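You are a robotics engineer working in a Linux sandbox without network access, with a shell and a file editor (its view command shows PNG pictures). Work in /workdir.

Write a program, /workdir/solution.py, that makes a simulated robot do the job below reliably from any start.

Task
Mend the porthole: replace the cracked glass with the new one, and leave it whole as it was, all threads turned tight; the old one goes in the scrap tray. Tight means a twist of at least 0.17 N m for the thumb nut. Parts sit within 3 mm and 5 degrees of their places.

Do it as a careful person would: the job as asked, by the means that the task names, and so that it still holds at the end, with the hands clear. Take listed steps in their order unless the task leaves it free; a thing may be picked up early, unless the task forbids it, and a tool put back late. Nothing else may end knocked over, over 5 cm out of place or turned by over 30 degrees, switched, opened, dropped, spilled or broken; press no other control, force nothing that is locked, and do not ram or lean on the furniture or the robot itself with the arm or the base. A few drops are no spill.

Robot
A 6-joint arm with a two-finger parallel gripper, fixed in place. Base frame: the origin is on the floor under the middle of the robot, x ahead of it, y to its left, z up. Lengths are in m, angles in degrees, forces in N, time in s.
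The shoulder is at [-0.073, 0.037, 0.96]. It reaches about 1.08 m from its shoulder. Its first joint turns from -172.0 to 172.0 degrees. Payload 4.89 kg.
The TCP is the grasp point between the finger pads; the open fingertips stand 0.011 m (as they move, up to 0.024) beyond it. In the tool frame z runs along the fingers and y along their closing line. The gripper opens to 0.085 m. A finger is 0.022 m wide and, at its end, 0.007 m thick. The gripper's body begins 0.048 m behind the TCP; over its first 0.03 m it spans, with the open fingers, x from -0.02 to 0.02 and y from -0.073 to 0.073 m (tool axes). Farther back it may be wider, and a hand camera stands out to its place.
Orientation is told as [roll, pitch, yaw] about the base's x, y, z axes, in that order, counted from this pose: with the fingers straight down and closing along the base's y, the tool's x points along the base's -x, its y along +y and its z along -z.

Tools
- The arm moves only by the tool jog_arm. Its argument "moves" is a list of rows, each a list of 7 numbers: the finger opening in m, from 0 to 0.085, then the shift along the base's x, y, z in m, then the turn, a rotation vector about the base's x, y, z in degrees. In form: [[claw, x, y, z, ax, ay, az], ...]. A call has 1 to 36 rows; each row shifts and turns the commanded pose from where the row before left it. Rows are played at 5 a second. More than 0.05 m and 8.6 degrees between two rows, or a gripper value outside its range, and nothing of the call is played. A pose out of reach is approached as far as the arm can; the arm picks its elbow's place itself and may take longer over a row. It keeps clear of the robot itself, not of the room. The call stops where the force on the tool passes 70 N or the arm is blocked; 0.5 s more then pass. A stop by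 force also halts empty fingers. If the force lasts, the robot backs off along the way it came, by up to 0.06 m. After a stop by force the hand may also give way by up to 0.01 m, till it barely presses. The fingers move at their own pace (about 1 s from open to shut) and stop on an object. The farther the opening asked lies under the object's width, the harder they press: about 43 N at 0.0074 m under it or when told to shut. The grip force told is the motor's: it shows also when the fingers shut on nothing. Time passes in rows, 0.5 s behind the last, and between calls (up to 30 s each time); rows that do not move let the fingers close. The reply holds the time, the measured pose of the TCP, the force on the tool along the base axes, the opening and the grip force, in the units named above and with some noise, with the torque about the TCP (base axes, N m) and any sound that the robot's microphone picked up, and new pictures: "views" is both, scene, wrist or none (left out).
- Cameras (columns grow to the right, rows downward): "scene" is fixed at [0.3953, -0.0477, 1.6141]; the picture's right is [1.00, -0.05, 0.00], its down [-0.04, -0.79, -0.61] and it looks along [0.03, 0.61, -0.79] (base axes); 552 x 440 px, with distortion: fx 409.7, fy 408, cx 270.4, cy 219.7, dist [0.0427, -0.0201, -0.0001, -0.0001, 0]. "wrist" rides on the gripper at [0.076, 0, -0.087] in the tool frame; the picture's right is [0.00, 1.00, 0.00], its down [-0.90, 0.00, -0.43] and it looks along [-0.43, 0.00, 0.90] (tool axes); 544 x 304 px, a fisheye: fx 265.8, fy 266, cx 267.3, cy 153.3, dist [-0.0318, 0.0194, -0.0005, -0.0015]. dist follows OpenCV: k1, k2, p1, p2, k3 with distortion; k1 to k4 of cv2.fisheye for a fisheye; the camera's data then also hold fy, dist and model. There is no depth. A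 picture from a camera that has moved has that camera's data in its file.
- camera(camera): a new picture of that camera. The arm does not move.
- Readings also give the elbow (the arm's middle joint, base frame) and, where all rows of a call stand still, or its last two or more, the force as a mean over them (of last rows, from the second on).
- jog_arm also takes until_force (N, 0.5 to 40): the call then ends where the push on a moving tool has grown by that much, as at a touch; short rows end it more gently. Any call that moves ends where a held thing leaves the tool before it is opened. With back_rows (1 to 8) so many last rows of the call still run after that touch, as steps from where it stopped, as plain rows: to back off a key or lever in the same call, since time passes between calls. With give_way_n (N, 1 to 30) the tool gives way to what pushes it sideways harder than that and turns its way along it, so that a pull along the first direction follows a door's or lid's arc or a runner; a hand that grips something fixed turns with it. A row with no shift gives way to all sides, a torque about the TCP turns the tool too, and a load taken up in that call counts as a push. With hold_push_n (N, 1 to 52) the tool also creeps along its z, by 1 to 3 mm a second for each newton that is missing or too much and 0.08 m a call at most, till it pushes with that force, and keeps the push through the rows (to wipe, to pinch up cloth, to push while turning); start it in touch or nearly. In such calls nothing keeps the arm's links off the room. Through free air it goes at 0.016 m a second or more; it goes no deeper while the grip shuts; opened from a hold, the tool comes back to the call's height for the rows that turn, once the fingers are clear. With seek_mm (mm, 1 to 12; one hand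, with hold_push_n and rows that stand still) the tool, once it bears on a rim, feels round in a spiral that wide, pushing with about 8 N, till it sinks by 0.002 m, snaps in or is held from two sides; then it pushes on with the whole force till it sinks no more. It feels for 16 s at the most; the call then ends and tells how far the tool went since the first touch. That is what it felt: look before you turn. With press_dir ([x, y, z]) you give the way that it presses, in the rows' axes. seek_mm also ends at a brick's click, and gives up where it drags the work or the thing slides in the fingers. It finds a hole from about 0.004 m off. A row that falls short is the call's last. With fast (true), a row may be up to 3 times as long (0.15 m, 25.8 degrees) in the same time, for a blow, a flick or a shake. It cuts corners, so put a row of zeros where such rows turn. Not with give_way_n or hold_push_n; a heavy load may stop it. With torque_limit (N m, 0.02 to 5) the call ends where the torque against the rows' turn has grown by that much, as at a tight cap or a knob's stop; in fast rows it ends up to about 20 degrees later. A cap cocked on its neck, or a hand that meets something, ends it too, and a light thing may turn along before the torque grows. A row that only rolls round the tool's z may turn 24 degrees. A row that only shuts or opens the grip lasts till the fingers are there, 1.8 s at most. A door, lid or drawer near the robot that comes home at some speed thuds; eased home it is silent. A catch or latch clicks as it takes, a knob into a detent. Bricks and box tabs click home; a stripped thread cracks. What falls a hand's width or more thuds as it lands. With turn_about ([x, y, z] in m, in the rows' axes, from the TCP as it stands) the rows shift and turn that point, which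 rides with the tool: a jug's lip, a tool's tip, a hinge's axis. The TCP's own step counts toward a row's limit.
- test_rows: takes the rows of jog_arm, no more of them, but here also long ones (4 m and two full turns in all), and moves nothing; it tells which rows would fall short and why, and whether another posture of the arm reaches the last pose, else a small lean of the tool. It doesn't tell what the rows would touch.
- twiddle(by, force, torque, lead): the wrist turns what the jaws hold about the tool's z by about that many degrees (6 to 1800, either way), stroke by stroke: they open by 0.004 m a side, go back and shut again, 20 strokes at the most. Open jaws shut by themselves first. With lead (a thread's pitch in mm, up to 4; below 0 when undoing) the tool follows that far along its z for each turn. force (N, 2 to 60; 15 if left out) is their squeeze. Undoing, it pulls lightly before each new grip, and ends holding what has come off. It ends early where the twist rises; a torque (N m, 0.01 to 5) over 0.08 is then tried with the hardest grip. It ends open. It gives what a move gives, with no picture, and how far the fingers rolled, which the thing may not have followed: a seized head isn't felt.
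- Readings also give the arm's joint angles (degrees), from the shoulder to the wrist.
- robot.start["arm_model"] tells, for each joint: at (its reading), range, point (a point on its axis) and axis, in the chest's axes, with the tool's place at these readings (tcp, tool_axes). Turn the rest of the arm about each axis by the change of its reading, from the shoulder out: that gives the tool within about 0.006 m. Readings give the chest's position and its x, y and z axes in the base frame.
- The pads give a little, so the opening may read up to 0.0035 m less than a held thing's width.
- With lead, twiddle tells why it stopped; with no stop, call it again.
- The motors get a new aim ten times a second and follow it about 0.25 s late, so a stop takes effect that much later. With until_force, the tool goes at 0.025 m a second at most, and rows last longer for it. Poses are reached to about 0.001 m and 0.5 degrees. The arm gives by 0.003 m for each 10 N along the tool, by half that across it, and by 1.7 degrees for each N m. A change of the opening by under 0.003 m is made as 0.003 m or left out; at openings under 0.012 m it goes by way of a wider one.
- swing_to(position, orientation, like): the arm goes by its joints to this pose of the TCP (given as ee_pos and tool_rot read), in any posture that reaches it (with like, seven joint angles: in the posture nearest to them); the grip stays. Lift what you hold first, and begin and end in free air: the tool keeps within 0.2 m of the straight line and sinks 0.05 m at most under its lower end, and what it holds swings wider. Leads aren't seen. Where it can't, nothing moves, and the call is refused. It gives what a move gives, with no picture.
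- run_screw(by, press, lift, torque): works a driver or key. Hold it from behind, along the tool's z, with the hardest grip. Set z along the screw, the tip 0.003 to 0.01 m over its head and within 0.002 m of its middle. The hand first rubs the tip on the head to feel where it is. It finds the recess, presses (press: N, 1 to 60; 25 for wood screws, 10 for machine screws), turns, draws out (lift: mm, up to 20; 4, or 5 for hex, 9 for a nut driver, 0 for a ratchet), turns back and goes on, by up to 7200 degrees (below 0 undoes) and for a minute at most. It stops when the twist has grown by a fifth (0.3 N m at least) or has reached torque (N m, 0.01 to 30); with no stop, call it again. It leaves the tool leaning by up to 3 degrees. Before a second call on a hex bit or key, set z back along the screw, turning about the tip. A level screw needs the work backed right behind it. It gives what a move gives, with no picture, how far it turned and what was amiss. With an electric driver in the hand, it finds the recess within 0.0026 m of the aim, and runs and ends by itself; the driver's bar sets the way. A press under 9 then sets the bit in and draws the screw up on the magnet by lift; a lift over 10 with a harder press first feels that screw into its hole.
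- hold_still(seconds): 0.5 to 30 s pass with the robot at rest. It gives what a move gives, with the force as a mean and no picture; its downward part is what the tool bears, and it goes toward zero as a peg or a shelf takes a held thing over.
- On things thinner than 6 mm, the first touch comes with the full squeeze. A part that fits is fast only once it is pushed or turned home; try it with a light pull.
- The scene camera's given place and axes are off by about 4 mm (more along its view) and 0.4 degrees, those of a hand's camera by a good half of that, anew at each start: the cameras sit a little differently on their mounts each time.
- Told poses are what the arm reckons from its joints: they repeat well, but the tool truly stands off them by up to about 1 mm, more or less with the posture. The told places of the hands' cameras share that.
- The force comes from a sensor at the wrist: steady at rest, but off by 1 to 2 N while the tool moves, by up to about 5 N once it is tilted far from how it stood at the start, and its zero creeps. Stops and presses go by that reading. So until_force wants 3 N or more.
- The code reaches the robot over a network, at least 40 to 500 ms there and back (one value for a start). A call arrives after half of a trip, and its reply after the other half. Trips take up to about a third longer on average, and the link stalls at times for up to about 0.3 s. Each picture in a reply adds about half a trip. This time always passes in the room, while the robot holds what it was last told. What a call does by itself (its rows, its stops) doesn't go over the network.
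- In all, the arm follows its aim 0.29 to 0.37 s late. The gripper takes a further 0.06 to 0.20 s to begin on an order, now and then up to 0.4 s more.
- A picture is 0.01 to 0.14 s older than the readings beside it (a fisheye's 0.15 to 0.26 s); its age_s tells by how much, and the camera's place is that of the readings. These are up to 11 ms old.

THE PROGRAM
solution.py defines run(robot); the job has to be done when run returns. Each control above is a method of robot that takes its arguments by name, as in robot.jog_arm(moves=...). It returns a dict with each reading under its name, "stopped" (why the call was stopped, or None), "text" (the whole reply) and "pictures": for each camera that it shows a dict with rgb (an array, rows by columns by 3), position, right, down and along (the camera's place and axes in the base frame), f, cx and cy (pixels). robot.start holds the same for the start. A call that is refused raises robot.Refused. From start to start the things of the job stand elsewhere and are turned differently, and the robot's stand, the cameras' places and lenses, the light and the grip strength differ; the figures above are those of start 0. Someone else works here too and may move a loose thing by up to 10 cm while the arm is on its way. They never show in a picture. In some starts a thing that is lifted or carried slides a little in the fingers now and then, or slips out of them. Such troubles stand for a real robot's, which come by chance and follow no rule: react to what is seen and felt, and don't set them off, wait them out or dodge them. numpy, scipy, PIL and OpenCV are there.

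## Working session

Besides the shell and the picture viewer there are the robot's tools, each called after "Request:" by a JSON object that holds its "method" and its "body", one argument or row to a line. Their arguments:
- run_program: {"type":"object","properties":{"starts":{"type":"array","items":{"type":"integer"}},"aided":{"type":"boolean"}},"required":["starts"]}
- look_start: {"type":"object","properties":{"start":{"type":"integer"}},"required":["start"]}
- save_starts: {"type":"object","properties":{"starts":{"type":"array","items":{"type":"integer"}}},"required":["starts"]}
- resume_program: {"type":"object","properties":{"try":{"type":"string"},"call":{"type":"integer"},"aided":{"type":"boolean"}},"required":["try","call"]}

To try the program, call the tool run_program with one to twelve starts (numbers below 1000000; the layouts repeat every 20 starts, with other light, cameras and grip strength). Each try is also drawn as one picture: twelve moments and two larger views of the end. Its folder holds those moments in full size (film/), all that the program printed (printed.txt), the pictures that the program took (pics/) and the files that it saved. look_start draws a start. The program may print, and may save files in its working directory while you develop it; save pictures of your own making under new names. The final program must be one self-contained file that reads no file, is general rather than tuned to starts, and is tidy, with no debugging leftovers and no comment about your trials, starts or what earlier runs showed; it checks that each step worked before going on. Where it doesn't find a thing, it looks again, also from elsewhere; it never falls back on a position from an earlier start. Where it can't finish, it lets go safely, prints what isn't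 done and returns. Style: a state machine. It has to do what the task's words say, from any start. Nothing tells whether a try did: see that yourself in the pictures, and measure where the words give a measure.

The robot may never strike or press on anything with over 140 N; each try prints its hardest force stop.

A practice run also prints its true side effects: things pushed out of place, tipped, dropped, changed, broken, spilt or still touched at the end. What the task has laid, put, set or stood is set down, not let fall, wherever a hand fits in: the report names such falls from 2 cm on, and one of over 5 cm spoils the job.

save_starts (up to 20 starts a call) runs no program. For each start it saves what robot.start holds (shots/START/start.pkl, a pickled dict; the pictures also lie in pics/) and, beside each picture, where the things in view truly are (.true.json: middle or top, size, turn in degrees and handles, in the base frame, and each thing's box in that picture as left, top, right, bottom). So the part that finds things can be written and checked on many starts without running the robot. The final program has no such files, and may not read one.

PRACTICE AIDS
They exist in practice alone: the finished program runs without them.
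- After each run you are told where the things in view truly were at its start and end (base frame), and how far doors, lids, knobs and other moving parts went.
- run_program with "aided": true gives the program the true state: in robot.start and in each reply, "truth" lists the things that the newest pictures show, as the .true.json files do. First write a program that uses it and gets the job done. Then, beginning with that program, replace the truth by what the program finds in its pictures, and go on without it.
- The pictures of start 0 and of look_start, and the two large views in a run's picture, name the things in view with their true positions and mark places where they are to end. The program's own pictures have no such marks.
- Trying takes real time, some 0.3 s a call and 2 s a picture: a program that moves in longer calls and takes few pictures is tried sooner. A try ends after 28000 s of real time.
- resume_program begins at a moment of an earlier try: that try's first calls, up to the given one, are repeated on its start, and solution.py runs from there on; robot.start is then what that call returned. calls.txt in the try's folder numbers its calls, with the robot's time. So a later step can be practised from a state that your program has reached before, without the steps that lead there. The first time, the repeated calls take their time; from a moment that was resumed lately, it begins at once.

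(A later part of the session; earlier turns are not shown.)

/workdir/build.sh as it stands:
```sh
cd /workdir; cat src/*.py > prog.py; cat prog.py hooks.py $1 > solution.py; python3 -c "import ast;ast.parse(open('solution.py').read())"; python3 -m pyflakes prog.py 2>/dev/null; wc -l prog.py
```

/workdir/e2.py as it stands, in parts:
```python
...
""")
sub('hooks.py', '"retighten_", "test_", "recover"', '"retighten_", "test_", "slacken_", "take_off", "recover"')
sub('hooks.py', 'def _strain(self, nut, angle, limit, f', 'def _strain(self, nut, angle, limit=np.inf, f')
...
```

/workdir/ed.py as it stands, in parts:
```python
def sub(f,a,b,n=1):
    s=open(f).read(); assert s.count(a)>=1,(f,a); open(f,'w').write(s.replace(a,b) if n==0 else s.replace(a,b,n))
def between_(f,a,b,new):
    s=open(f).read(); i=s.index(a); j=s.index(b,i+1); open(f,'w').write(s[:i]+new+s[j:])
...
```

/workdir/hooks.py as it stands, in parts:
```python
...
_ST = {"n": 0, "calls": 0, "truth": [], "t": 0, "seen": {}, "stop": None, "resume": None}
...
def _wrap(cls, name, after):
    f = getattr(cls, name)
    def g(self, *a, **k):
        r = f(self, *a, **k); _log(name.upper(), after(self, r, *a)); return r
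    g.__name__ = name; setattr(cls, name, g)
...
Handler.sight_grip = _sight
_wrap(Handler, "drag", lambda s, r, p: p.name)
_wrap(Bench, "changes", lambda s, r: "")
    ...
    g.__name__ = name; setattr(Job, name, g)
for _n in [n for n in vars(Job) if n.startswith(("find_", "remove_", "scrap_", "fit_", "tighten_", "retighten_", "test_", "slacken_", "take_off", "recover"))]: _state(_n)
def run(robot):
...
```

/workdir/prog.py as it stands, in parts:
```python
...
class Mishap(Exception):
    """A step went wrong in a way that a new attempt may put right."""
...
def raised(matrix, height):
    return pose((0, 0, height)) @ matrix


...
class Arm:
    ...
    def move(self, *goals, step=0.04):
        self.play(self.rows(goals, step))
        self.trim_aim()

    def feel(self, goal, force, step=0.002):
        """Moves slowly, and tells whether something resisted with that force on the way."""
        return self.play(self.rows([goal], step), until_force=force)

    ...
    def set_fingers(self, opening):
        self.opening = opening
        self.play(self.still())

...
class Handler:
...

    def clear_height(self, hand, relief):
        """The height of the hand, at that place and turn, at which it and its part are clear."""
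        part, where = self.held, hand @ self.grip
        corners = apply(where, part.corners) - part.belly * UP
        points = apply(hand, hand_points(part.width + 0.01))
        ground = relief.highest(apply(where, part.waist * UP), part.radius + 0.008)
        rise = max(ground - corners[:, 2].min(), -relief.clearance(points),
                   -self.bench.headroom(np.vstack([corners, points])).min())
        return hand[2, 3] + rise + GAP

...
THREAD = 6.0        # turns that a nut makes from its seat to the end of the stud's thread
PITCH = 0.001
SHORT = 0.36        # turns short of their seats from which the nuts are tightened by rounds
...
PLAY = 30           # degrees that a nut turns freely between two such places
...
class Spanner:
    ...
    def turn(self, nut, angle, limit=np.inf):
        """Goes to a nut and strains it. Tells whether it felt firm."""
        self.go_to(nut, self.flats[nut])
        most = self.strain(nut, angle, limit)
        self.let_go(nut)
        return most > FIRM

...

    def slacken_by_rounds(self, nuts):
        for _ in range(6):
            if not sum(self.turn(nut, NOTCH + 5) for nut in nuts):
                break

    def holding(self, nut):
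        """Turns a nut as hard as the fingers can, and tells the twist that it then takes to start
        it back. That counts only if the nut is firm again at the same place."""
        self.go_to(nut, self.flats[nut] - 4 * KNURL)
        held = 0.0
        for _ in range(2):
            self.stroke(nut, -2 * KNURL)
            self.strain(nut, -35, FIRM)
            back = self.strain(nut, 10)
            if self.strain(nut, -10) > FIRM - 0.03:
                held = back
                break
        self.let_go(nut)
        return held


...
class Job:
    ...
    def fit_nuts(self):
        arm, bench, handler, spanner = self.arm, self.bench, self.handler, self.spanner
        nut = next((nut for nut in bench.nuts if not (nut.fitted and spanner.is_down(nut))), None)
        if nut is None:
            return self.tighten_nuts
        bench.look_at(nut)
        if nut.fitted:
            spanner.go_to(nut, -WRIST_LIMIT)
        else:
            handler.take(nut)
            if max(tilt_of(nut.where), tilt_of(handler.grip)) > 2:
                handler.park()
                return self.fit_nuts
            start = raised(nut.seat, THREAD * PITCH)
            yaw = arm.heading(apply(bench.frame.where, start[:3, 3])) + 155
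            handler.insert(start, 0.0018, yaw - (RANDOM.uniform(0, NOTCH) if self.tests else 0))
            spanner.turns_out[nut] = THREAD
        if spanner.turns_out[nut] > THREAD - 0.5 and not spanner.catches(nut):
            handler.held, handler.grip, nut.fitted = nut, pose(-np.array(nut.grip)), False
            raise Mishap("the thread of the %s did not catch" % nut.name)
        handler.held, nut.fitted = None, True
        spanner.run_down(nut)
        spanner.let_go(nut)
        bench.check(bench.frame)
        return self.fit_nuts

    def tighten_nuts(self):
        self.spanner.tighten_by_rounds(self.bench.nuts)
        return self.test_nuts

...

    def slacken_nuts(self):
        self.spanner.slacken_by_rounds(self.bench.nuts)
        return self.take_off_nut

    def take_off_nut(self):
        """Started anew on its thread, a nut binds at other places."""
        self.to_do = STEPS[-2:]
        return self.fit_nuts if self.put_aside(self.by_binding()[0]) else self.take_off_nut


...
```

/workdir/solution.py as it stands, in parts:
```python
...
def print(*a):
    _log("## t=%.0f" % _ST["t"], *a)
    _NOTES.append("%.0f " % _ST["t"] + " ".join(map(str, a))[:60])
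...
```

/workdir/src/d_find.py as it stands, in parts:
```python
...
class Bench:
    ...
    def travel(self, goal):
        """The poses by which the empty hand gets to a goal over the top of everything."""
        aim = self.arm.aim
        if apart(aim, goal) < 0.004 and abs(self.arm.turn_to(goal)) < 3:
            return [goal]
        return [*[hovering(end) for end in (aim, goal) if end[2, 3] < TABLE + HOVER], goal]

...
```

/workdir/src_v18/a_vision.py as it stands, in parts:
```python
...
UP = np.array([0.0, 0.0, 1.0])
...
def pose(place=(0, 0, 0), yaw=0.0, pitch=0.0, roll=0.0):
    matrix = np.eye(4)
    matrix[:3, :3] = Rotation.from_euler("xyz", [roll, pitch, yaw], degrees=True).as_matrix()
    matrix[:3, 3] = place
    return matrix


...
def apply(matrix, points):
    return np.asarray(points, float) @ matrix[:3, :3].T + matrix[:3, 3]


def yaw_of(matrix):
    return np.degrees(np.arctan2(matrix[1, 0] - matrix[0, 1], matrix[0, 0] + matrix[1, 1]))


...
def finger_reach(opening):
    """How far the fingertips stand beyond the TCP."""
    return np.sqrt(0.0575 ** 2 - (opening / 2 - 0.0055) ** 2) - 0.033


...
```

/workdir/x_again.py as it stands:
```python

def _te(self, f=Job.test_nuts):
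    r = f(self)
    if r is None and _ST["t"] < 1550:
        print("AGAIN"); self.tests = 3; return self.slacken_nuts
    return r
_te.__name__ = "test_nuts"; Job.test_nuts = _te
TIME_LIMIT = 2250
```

```bash
cd /workdir && cat src/b_things.py && cat ed.py && cat t10.py sh.sh
```

```text
# ---------------------------------------------------------------------------------------------
# The things of the job. Each has its origin in the middle of its underside. Its marks are what
# the cameras look for; its blocks are convex lumps that the hand has to keep clear of.
# ---------------------------------------------------------------------------------------------
TABLE = 0.74
STUD_CIRCLE = 0.047
STUD_TOP = 0.069
LUG = (STUD_CIRCLE, 0, 0)


def drum(radius, low, high, centre=(0, 0, 0)):
    return np.array([polar(radius, angle, z) + centre
                     for z in (low, high) for angle in range(0, 360, 30)])


def around(times, *blocks):
    return [apply(pose(yaw=360 * i / times), block) for block in blocks for i in range(times)]


def hoop(inner, outer, height):
    return around(12, np.array([polar(radius, angle, z) for radius in (inner, outer)
                                for angle in (-16, 16) for z in (0, height)]))


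def glass_rim(z, side):
    """The near half of the upper rim shines, and so does the far half of the lower one, which
    refraction lifts to half height."""
    marks = ring(RIDGE, 0.0254, z, 40)
    marks[:, 6:9] = marks[:, 9:12] = side * 0.98 * marks[:, :3] * (1, 1, 0) / 0.0254 + 0.19 * UP
    return marks


def knurl(radius, z, count):
    """Upright lines round a wall."""
    marks = ring(EDGE, radius, z, count, face=0)
    marks[:, 3:6] = UP
    return marks


def side_on(marks):
    """The marks, showing only where their face is turned almost fully to the camera."""
    return marks * np.r_[[1] * 6, [0.19] * 6, 1]


class Thing:
    """Something on the table. It looks the same in as many turns about z as it has folds."""
    belly = 0.0     # depth of what may cling to its underside

    def __init__(self, name):
        self.name = name
        self.where = None


class Frame(Thing):
    folds = 1
    marks = np.vstack([ring(EDGE, 0.0706, 0.0288, 72), ring(BRASS, 0.063, 0.028, 18),
                       repeated(4, line(EDGE, (0.0845, -0.07, 0.0184), (0.0845, 0.07, 0.0184), 16),
                                ring(WOOD, 0.009, 0.02, 3, centre=(0.068, 0.068, 0)))])
    blocks = [box((-0.085, 0.085), (-0.085, 0.085), (0, 0.02)), drum(0.072, 0, 0.028),
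              *hoop(0.027, 0.031, 0.032), *around(3, drum(0.003, 0, STUD_TOP, LUG))]
    assembled = np.vstack([marks, ring(EDGE, 0.0076, 0.076, 12),
                           repeated(3, ring(HOLE, 0.0033, 0.074, 10, centre=LUG))])


class Tray(Thing):
    folds = 2
    floor = 0.004
    marks = repeated(2, line(EDGE, (0.06, -0.05, 0.031), (0.06, 0.05, 0.031), 12),
                     line(EDGE, (-0.045, 0.065, 0.031), (0.045, 0.065, 0.031), 12),
                     ring(RED, 0.047, 0.02, 8, span=(0, 180)))
    blocks = [box((-0.06, 0.06), (-0.065, 0.065), (0, floor)),
              *around(2, box((0.056, 0.06), (-0.065, 0.065), (0, 0.032)),
                      box((-0.06, 0.06), (0.061, 0.065), (0, 0.032)))]


class Board(Thing):
    folds = 4
    marks = repeated(4, line(EDGE, (0.115, -0.105, 0.009), (0.115, 0.105, 0.009), 12),
                     line(EDGE, (0.109, -0.1, 0.009), (0.109, 0.1, 0.009), 11),
                     line(GREY, (0.097, -0.1, 0.01), (0.097, 0.1, 0.01), 5))
    blocks = [box((-0.115, 0.115), (-0.115, 0.115), (0, 0.01))]


class Part(Thing):
    """A part of the porthole. It is taken across its width with the TCP at grip, and belongs at
    seat in the axes of its holder. While it is fitted there, it goes where the holder goes."""
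    folds = 0       # a round part has none
    waist = 0.005   # height of its middle
    steepest = 50   # the most that it may lean when it lies loose
    askew = 4       # the most that it may seem to lean in its seat
    sure = 0.6      # agreement at which a find needs no second opinion
    core = np.zeros((0, 3))     # points well inside it, where nothing else can be

    def __init__(self, name, holder, seat, fitted=True):
        super().__init__(name)
        self.holder, self.seat, self.fitted = holder, seat, fitted
        self.corners = np.vstack(self.blocks)
        self.attempts = 0       # how often in a row a step with it has failed


class Nut(Part):
    radius, width, opening, squeeze, grip = 0.0125, 0.0245, 0.036, 0.016, (0, 0, 0.031)
    waist, steepest = 0.0095, 180
    marks = np.vstack([ring(EDGE, 0.0121, 0.014, 24, wall=True), ring(HOLE, 0.0031, 0.014, 12),
                       ring(BRASS, 0.008, 0.014, 8), ring(BRASS, 0.0122, waist, 8, face=0),
                       ring(EDGE, 0.0121, 0.0055, 24, face=-1, wall=True),
                       ring(EDGE, 0.0068, 0, 12, face=-1), ring(HOLE, 0.003, 0, 12, face=-1),
                       ring(BRASS, 0.0095, 0.005, 8, face=-1),
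                       side_on(ring(EDGE, 0.0068, 0, 24, face=0)),
                       side_on(ring(BRASS, 0.0068, 0.002, 12, face=0)),
                       side_on(knurl(0.0122, waist, 36))])
    blocks = [drum(0.0125, 0.005, 0.014), drum(0.007, 0, 0.005)]
    core = ring(BRASS, 0.0075, waist, 8)[:, :3]


class Guard(Part):
    radius, width, opening, squeeze, grip = 0.056, 0.0157, 0.030, 0.006, (0, 0, 0.037)
    folds = 3
    marks = np.vstack([ring(EDGE, 0.0077, 0.02, 12), ring(GREY, 0.004, 0.02, 4),
                       repeated(3, ring(EDGE, 0.0089, 0.004, 12, centre=LUG, span=(-155, 155)),
                                ring(HOLE, 0.0033, 0.004, 6, centre=LUG),
                                ring(GREY, 0.006, 0.004, 5, centre=LUG),
                                line(GREY, (0.012, 0, 0.012), (0.036, 0, 0.004), 3))])
    blocks = [drum(0.008, 0.006, 0.02),
              *around(3, drum(0.009, 0, 0.004, LUG),
                      box((0.008, 0.024), (-0.002, 0.002), (0.008, 0.013)),
                      box((0.024, 0.04), (-0.002, 0.002), (0.003, 0.008)))]


class Bezel(Part):
    radius, width, opening, squeeze, grip = 0.056, 0.060, 0.072, 0.050, (0.002, 0, 0.021)
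    folds = 3
    belly = 0.008
    marks = np.vstack([ring(EDGE, 0.0199, 0.009, 30), ring(BRASS, 0.025, 0.009, 12),
                       repeated(3, ring(EDGE, 0.0295, 0.009, 10, span=(16, 104)),
                                ring(EDGE, 0.0088, 0.009, 10, centre=LUG, span=(-130, 130)),
                                ring(HOLE, 0.0035, 0.009, 6, centre=LUG),
                                line(EDGE, (0.031, 0.0061, 0.009), (0.04, 0.0061, 0.009), 2),
                                line(EDGE, (0.031, -0.0061, 0.009), (0.04, -0.0061, 0.009), 2),
                                ring(BRASS, 0.006, 0.009, 3, centre=LUG))])
    blocks = [*hoop(0.02, 0.03, 0.009),
              *around(3, drum(0.009, 0, 0.009, LUG), box((0.03, 0.04), (-0.006, 0.006), (0, 0.009)))]


class Gasket(Part):
    """It is soft, so it is taken by its wall, with one finger inside. The bezel presses it home."""
    radius, width, opening, squeeze, grip = 0.029, 0.0115, 0.022, 0.005, (0, 0.0235, 0.0262)
    askew, sure = 8, 0.5
    marks = np.vstack([ring(EDGE, 0.0288, 0.008, 36, wall=True), ring(EDGE, 0.021, 0.008, 30),
                       ring(RED, 0.025, 0.008, 16)])
    blocks = hoop(0.021, 0.029, 0.008)


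class Glass(Part):
    radius, width, opening, squeeze, grip = 0.026, 0.0518, 0.066, 0.043, (0, 0, 0.029)
    sure = 0.7
    marks = np.vstack([glass_rim(0.0163, 1), glass_rim(0.0075, -1)])
    blocks = [drum(0.026, 0, 0.016)]


class Relief:
    """The heights of the table and of some things on it, on a grid of millimetres."""
    SIZE = 1600
    CORNER = np.array([-0.3, -0.5])

    def __init__(self, things):
        self.grid = np.full((self.SIZE, self.SIZE), TABLE, np.float32)
        self.blocks = [apply(thing.where, block) for thing in things if thing.where is not None
                       for block in thing.blocks]
        for block in sorted(self.blocks, key=lambda corners: corners[:, 2].max()):
            hull = cv2.convexHull(self.cells(block).astype(np.int32))
            cv2.fillConvexPoly(self.grid, hull, float(block[:, 2].max()))

    def solid(self):
        """The space that the things fill, in layers of cubes of two millimetres."""
        solid = np.zeros((50, self.SIZE // 2, self.SIZE // 2), np.uint8)
        for block in self.blocks:
            hull = cv2.convexHull(self.cells(block).astype(np.int32) // 2)
            for layer in solid[self.layers(block).min():self.layers(block).max() + 1]:
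                cv2.fillConvexPoly(layer, hull, 1)
        return solid

    @staticmethod
    def layers(points):
        return np.clip((points[..., 2] - TABLE) * 500 - 0.25, 0, 49).astype(int)

    def inside(self, points):
        cells = self.cells(points) // 2
        return self.solid[self.layers(points), cells[..., 1], cells[..., 0]] > 0

    def cells(self, points):
        return np.clip((points[..., :2] - self.CORNER) * 1000 + 0.5, 0, self.SIZE - 1).astype(int)

    def height(self, points):
        cells = self.cells(points)
        return self.grid[cells[..., 1], cells[..., 0]]

    def clearance(self, points):
        return (points[..., 2] - self.height(points)).min(-1)

    def highest(self, place, radius):
        """The greatest height within a radius of a place."""
        column, row = self.cells(place)
        reach = int(1000 * radius)
        rows, columns = np.ogrid[-reach:reach + 1, -reach:reach + 1]
        patch = self.grid[row - reach:row + reach + 1, column - reach:column + reach + 1]
        return float(patch[np.hypot(rows, columns) <= reach].max())


def placed(points, poses):
    """Up to sixty of the points, at each of many poses."""
    points = points[::1 + len(points) // 60]
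    return points @ poses[:, :3, :3].transpose(0, 2, 1) + poses[:, None, :3, 3]


def strewn(centre, radius, count, leans=0.0):
    """Random poses on the table within a radius of a centre, leaning by the given angles."""
    reach, angle = radius * np.sqrt(RANDOM.random(count)), RANDOM.uniform(0, 2 * np.pi, count)
    spins = RANDOM.uniform(0, 360, (2, count))
    poses = np.tile(pose((0, 0, TABLE)), (count, 1, 1))
    angles = np.c_[spins[0], np.broadcast_to(leans, count), spins[1]]
    poses[:, :3, :3] = Rotation.from_euler("zyz", angles, degrees=True).as_matrix()
    poses[:, :2, 3] = centre[:2] + np.c_[reach * np.cos(angle), reach * np.sin(angle)]
    return poses


def fallen(part, centre, radius, count, relief):
    """Random poses in which a part might have come to rest on the relief."""
    if isinstance(part, Nut):
        leans = RANDOM.choice([0, 0, 180, 180, 42, 90, -1, -1], count)
        leans = np.where(leans < 0, np.degrees(np.arccos(RANDOM.uniform(-1, 1, count))), leans)
    else:
        leans = np.abs(RANDOM.normal(0, 18, count)) * (RANDOM.random(count) < 0.6)
    poses = strewn(centre, radius, count, leans)
    for batch in batches(poses):
        batch[:, 2, 3] -= relief.clearance(placed(part.corners, batch))
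    poses[:, 2, 3] += part.belly * RANDOM.integers(2, size=count)
    return poses
def sub(f,a,b,n=1):
    s=open(f).read(); assert s.count(a)>=1,(f,a); open(f,'w').write(s.replace(a,b) if n==0 else s.replace(a,b,n))
def between_(f,a,b,new):
    s=open(f).read(); i=s.index(a); j=s.index(b,i+1); open(f,'w').write(s[:i]+new+s[j:])
A,B,C,D,E,F=['src/'+x for x in('a_vision.py','b_things.py','c_arm.py','d_find.py','e_hand.py','f_job.py')]
import re,sys
run,t0,t1=sys.argv[1],float(sys.argv[2]),float(sys.argv[3]); t=0; out=[]
for l in open('runs/%s/log.txt'%run):
    m=re.match(r'  c\d+ t=(\S+)',l)
    if m: t=float(m[1]); continue
    if not t0<=t<=t1: continue
    m=re.match(r'STRAIN (\w+) nut (\S+) idle (\S+) most (\S+): (.*)',l)
    if m:
        v=[int(x)-round(100*float(m[3])) for x in m[5].split()]; s=-1 if float(m[2])>0 else 1
        out.append('%s%s(%s)'%('ABC'[['first','second','third'].index(m[1])],'<' if s<0 else '>',' '.join(str(s*x) for x in v)))
    elif l.startswith('== STATE'): out.append('\n'+l.split()[2]+' %.0f:'%t)
    elif l.startswith('PROF COUNT'): out.append(re.sub(r'\] \[80.*','',l[11:].strip())+']')
print(' '.join(out))
#!/bin/bash
# sh.sh run t0 t1 [grep -v pattern]  (compact)
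/workdir/seg.sh $1 $2 $3 "${4:-pic|SPOT|CANDID|w 0.08|SURVEY}" | sed -E 's/uf=([0-9]+)[.0-9]*/uf\1/; s/ q7.* row/ row/; s/ q7.*//; s/Tz [-0-9.]+ //; s/, /,/g' | cut -c1-150
```

```bash
cd /workdir && grep -n "def \|^class " src/d_find.py && sed -n '/def travel/,/^    def /p;/def check/,/^    def /p;/def look_at/,/^    def /p;/def relief/,/^    def /p' src/d_find.py; ls runs | tail -30
```

```text
14:def pulled_in(place, limit):
20:def hovering(hand):
26:def depth_inside(region):
32:def turned_like(where, model, folds):
41:class Bench:
44:    def __init__(self, arm):
60:    def relief(self, *without):
64:    def place(self, thing, where):
70:    def travel(self, goal):
77:    def headroom(self, points):
85:    def view_from(self, place, yaw, pitch=0.0):
91:    def views_of(self, place, height, turns):
99:    def overviews(self, centre):
107:    def spot(self, thing, views, centre, radius):
115:    def follow(self, thing, views, least=0.0):
126:    def check(self, thing):
140:    def discover(self):
154:    def calibrate(self):
167:        def fitted(marks, start):
168:            def place(x):
186:    def remember(self, views):
189:    def changes(self):
195:    def survey(self):
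212:    def free_spots(self, part, room):
219:    def shun(self, part):
224:    def candidates(self, part, views, centre, radius):
231:        def plausible(poses):
259:    def levelled(part, fit, views, relief):
271:    def examine(self, part, place):
279:    def specks(self, nut, views):
292:    def sightings(self, part):
297:        def closer_looks(views, centre, radius, count):
320:    def astray_on_frame(self, nut):
329:    def locate(self, part):
341:    def look_at(self, part):
352:    def lies_aside(self, part):
357:    def gasket_clings(self):
362:    def sits_right(self, part):
    def relief(self, *without):
        things = [self.frame, self.tray, self.board, *self.parts]
        return Relief([thing for thing in things if thing not in without])

    def place(self, thing, where):
    def travel(self, goal):
        """The poses by which the empty hand gets to a goal over the top of everything."""
        aim = self.arm.aim
        if apart(aim, goal) < 0.004 and abs(self.arm.turn_to(goal)) < 3:
            return [goal]
        return [*[hovering(end) for end in (aim, goal) if end[2, 3] < TABLE + HOVER], goal]

    def headroom(self, points):
    def check(self, thing):
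        """Looks where the frame or the tray stands now."""
        self.arm.opening = WIDE
        for _ in range(3):
            before = thing.where
            height = HOVER if thing is self.frame else 0.17
            yaw = yaw_of(before) if thing is self.frame else self.arm.heading(before[:3, 3])
            view = self.view_from(before[:3, 3] + height * UP, yaw)
            if not self.follow(thing, [view]):
                self.survey()
            elif apart(before, thing.where) < 0.01:
                return
        raise Mishap("the %s is not to be found" % thing.name)

    def discover(self):
    def look_at(self, part):
        """Brings the part's place up to date. A loose nut may turn out to be on its stud."""
        if part.fitted:
            self.check(part.holder)
            return
        self.locate(part)
        if isinstance(part, Nut):
            off = np.linalg.inv(self.frame.where @ part.seat) @ part.where
            part.fitted = bool(np.linalg.norm(off[:2, 3]) < 0.003 and -0.003 < off[2, 3] < 0.012
                               and tilt_of(off) < 12)

    def lies_aside(self, part):
032_start482
032_start486
032_start487
032_start489
032_start490
032_start491
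032_start492
032_start493
032_start495
032_start499
033_start489
034_start489
035_start489
036_start489
037_start480
037_start481
037_start489
038_start500
038_start501
038_start502
038_start503
038_start504
038_start505
038_start506
038_start507
038_start508
038_start509
038_start510
038_start511
039_start506
```

```bash
cd /workdir && cp -r src src_v19 && python3 - <<'EOF'
from ed import *
between_(F,"    def slacken_by_rounds","    def holding",'''    def slacken_by_rounds(self, nuts):
        """Tells whether all the nuts turn freely in the end."""
        firm = [sum(self.turn(nut, PLAY) for nut in nuts) for _ in range(5)]
        return not any(firm[-2:])

''')
between_(F,"    def slacken_nuts","    def take_off_nut",'''    def slacken_nuts(self):
        free = self.spanner.slacken_by_rounds(self.bench.nuts)
        return self.take_off_nut if free else self.tighten_nuts

''')
sub(F,'''        if nut is None:
            return self.tighten_nuts
''','''        if nut is None:
            return self.level_nuts
''')
sub(F,'''    def tighten_nuts(self):
''','''    def level_nuts(self):
        """Settles the parts, and feels for a nut that stands higher than its count of turns says."""
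        self.handler.press(self.bench.guard, 25)
        heights = {nut: self.handler.press(nut, 4) for nut in self.bench.nuts}
        nut = max(heights, key=heights.get)
        behind = (heights[nut] - min(heights.values())) / PITCH
        if behind < 0.5:
            return self.tighten_nuts
        self.spanner.turns_out[nut] = min(SHORT + behind, THREAD)
        return self.fit_nuts

    def tighten_nuts(self):
''')
sub(E,'''    def clear_height(self, hand, relief):
''','''    def press(self, part, force):
        """Presses the shut fingertips on a fitted part. Tells how far above its seat it stands."""
        arm, frame = self.arm, self.bench.frame
        top = apply(frame.where @ part.seat, part.corners[:, 2].max() * UP)
        hand = pose(top + finger_reach(0) * UP, yaw_of(frame.where))
        arm.set_fingers(0.0)
        arm.move(*self.bench.travel(raised(hand, 0.009)))
        if not arm.feel(raised(hand, -0.004 - 0.0004 * force), force, 0.0007):
            raise Mishap("the %s is not to be felt" % part.name)
        height = arm.hand[2, 3] - hand[2, 3]
        arm.move(raised(arm.aim, 0.024))
        return height

    def clear_height(self, hand, relief):
''')
sub('hooks.py','"fit_", "tighten_"','"fit_", "level_", "tighten_"')
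sub('hooks.py','_wrap(Handler, "drag"','_wrap(Handler, "press", lambda s, r, p, f: "%s %.2f turns %s" % (p.name, 1000 * r, [round(360 * x) for x in _ST["job"].spanner.turns_out.values()]))\n_wrap(Handler, "drag"')
EOF
grep -n "def finger_reach" -A8 src/a_vision.py; grep -n "HOVER" src/*.py | head -5; sed -n 14,26p src/d_find.py; sed -n 44,58p src/d_find.py; grep -h "c[0-9]* t=.*until_force" runs/038_start500/log.txt | head -5
```

```text
58:def finger_reach(opening):
59-    """How far the fingertips stand beyond the TCP."""
60-    return np.sqrt(0.0575 ** 2 - (opening / 2 - 0.0055) ** 2) - 0.033
61-
62-
63-# ---------------------------------------------------------------------------------------------
64-# Pictures
65-# ---------------------------------------------------------------------------------------------
66-EDGE, HOLE, RIDGE, BRASS, GREY, RED, WOOD, GREEN = range(8)
src/d_find.py:6:HOVER = 0.12        # height of the TCP over the table at which the fingers clear the porthole
src/d_find.py:22:    place = pulled_in(np.r_[hand[:2, 3], max(hand[2, 3], TABLE + HOVER)], 0.925)
src/d_find.py:75:        return [*[hovering(end) for end in (aim, goal) if end[2, 3] < TABLE + HOVER], goal]
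src/d_find.py:94:        spot = np.r_[place[:2], max(TABLE + HOVER - 0.02, place[2] + height)]
src/d_find.py:131:            height = HOVER if thing is self.frame else 0.17
def pulled_in(place, limit):
    """The place, brought nearer to the robot if it lies beyond that distance."""
    scale = min(1.0, limit / np.linalg.norm(place[:2]))
    return np.array([place[0] * scale, place[1] * scale, place[2]])


def hovering(hand):
    """The hand's pose, raised over the top of everything and brought within easy reach."""
    place = pulled_in(np.r_[hand[:2, 3], max(hand[2, 3], TABLE + HOVER)], 0.925)
    return pose(place - hand[:3, 3]) @ hand


def depth_inside(region):
    def __init__(self, arm):
        self.arm = arm
        self.frame, self.tray, self.board = Frame("frame"), Tray("scrap tray"), Board("board")
        frame = self.frame
        self.old_glass = Glass("cracked glass", frame, pose((0, 0, 0.028)))
        self.new_glass = Glass("new glass", frame, self.old_glass.seat, fitted=False)
        self.gasket = Gasket("gasket", frame, pose((0, 0, 0.039)))
        self.bezel = Bezel("bezel", frame, pose((0, 0, 0.047)))
        self.guard = Guard("guard", frame, pose((0, 0, 0.056)))
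        self.nuts = [Nut(name + " nut", frame, pose(polar(STUD_CIRCLE, 120 * i, 0.06)))
                     for i, name in enumerate(("first", "second", "third"))]
        self.parts = [self.old_glass, self.new_glass, self.gasket, self.bezel, self.guard, *self.nuts]
        self.spots = self.bare = self.unknown = None
        self.surveys = 0
        self.album = []     # views of the frame with nothing astray on it, and the hand's poses
  c18 t=68.0 n=8 until_force=6 [0.5488, 0.4597, 0.8309] [0.0, 0.1, -134.3] F [0.0, -0.1, -0.1] Tz 0.02 w 0.0331 0.0 q7 166.0 
  c30 t=117.5 n=3 until_force=5 [0.5487, 0.4595, 0.8366] [-0.2, 0.0, -162.2] F [-0.2, -0.3, -0.9] Tz 0.03 w 0.0245 32.5 q7 -166.2 stopped in row 3: the force on the tool changed by
  c33 t=128.1 n=3 until_force=5 [0.5491, 0.46, 0.8413] [0.1, -0.2, -162.3] F [0.1, 0.1, -0.8] Tz -0.02 w 0.0245 32.0 q7 -166.0 
  c34 t=129.5 n=3 until_force=9 [0.5492, 0.4597, 0.8483] [0.1, -0.2, -162.3] F [0.2, 0.2, -0.4] Tz 0.01 w 0.0245 31.5 q7 -166.0 
  c36 t=136.5 n=21 until_force=7.000000042688682 [0.6301, 0.4579, 0.7783] [0.2, 0.0, 78.0] F [-0.3, 0.1, -0.4] Tz -0.02 w 0.0245 31.7 q7 -49.8 
```

```bash
cd /workdir && sed -i 's/TIME_LIMIT = 2250/TIME_LIMIT = 2350/' x_again.py && bash build.sh x_again.py && python3 - <<'EOF'
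import importlib.util,os,ast,builtins
os.chdir('/tmp')
src=open('/workdir/solution.py').read()
g={'__name__':'x'}; exec(compile(src,'s','exec'),g)
# undefined-name check
t=ast.parse(open('/workdir/prog.py').read())
names={n.id for n in ast.walk(t) if isinstance(n,ast.Name) and isinstance(n.ctx,ast.Load)}
stored={n.id for n in ast.walk(t) if isinstance(n,ast.Name) and isinstance(n.ctx,ast.Store)}|{a.arg for n in ast.walk(t) if isinstance(n,ast.arguments) for a in n.args+n.kwonlyargs+[x for x in (n.vararg,n.kwarg) if x]}|{n.name for n in ast.walk(t) if isinstance(n,(ast.FunctionDef,ast.ClassDef,ast.ExceptHandler))}
print(names-stored-set(g)-set(dir(builtins)))
attrs={n.attr for n in ast.walk(t) if isinstance(n,ast.Attribute)}
print([n.name for n in ast.walk(t) if isinstance(n,ast.FunctionDef) and n.name not in attrs|names])
G=g['Guard']('g',None,None);N=g['Nut']('n',None,None);print(G.corners[:,2].max(),N.corners[:,2].max())
EOF
df -h /workdir | tail -1; du -sh runs
```

```text
1954 prog.py
set()
[]
0.02 0.014
/dev/vda        252G   22G   60G  27% /
20G	runs
```

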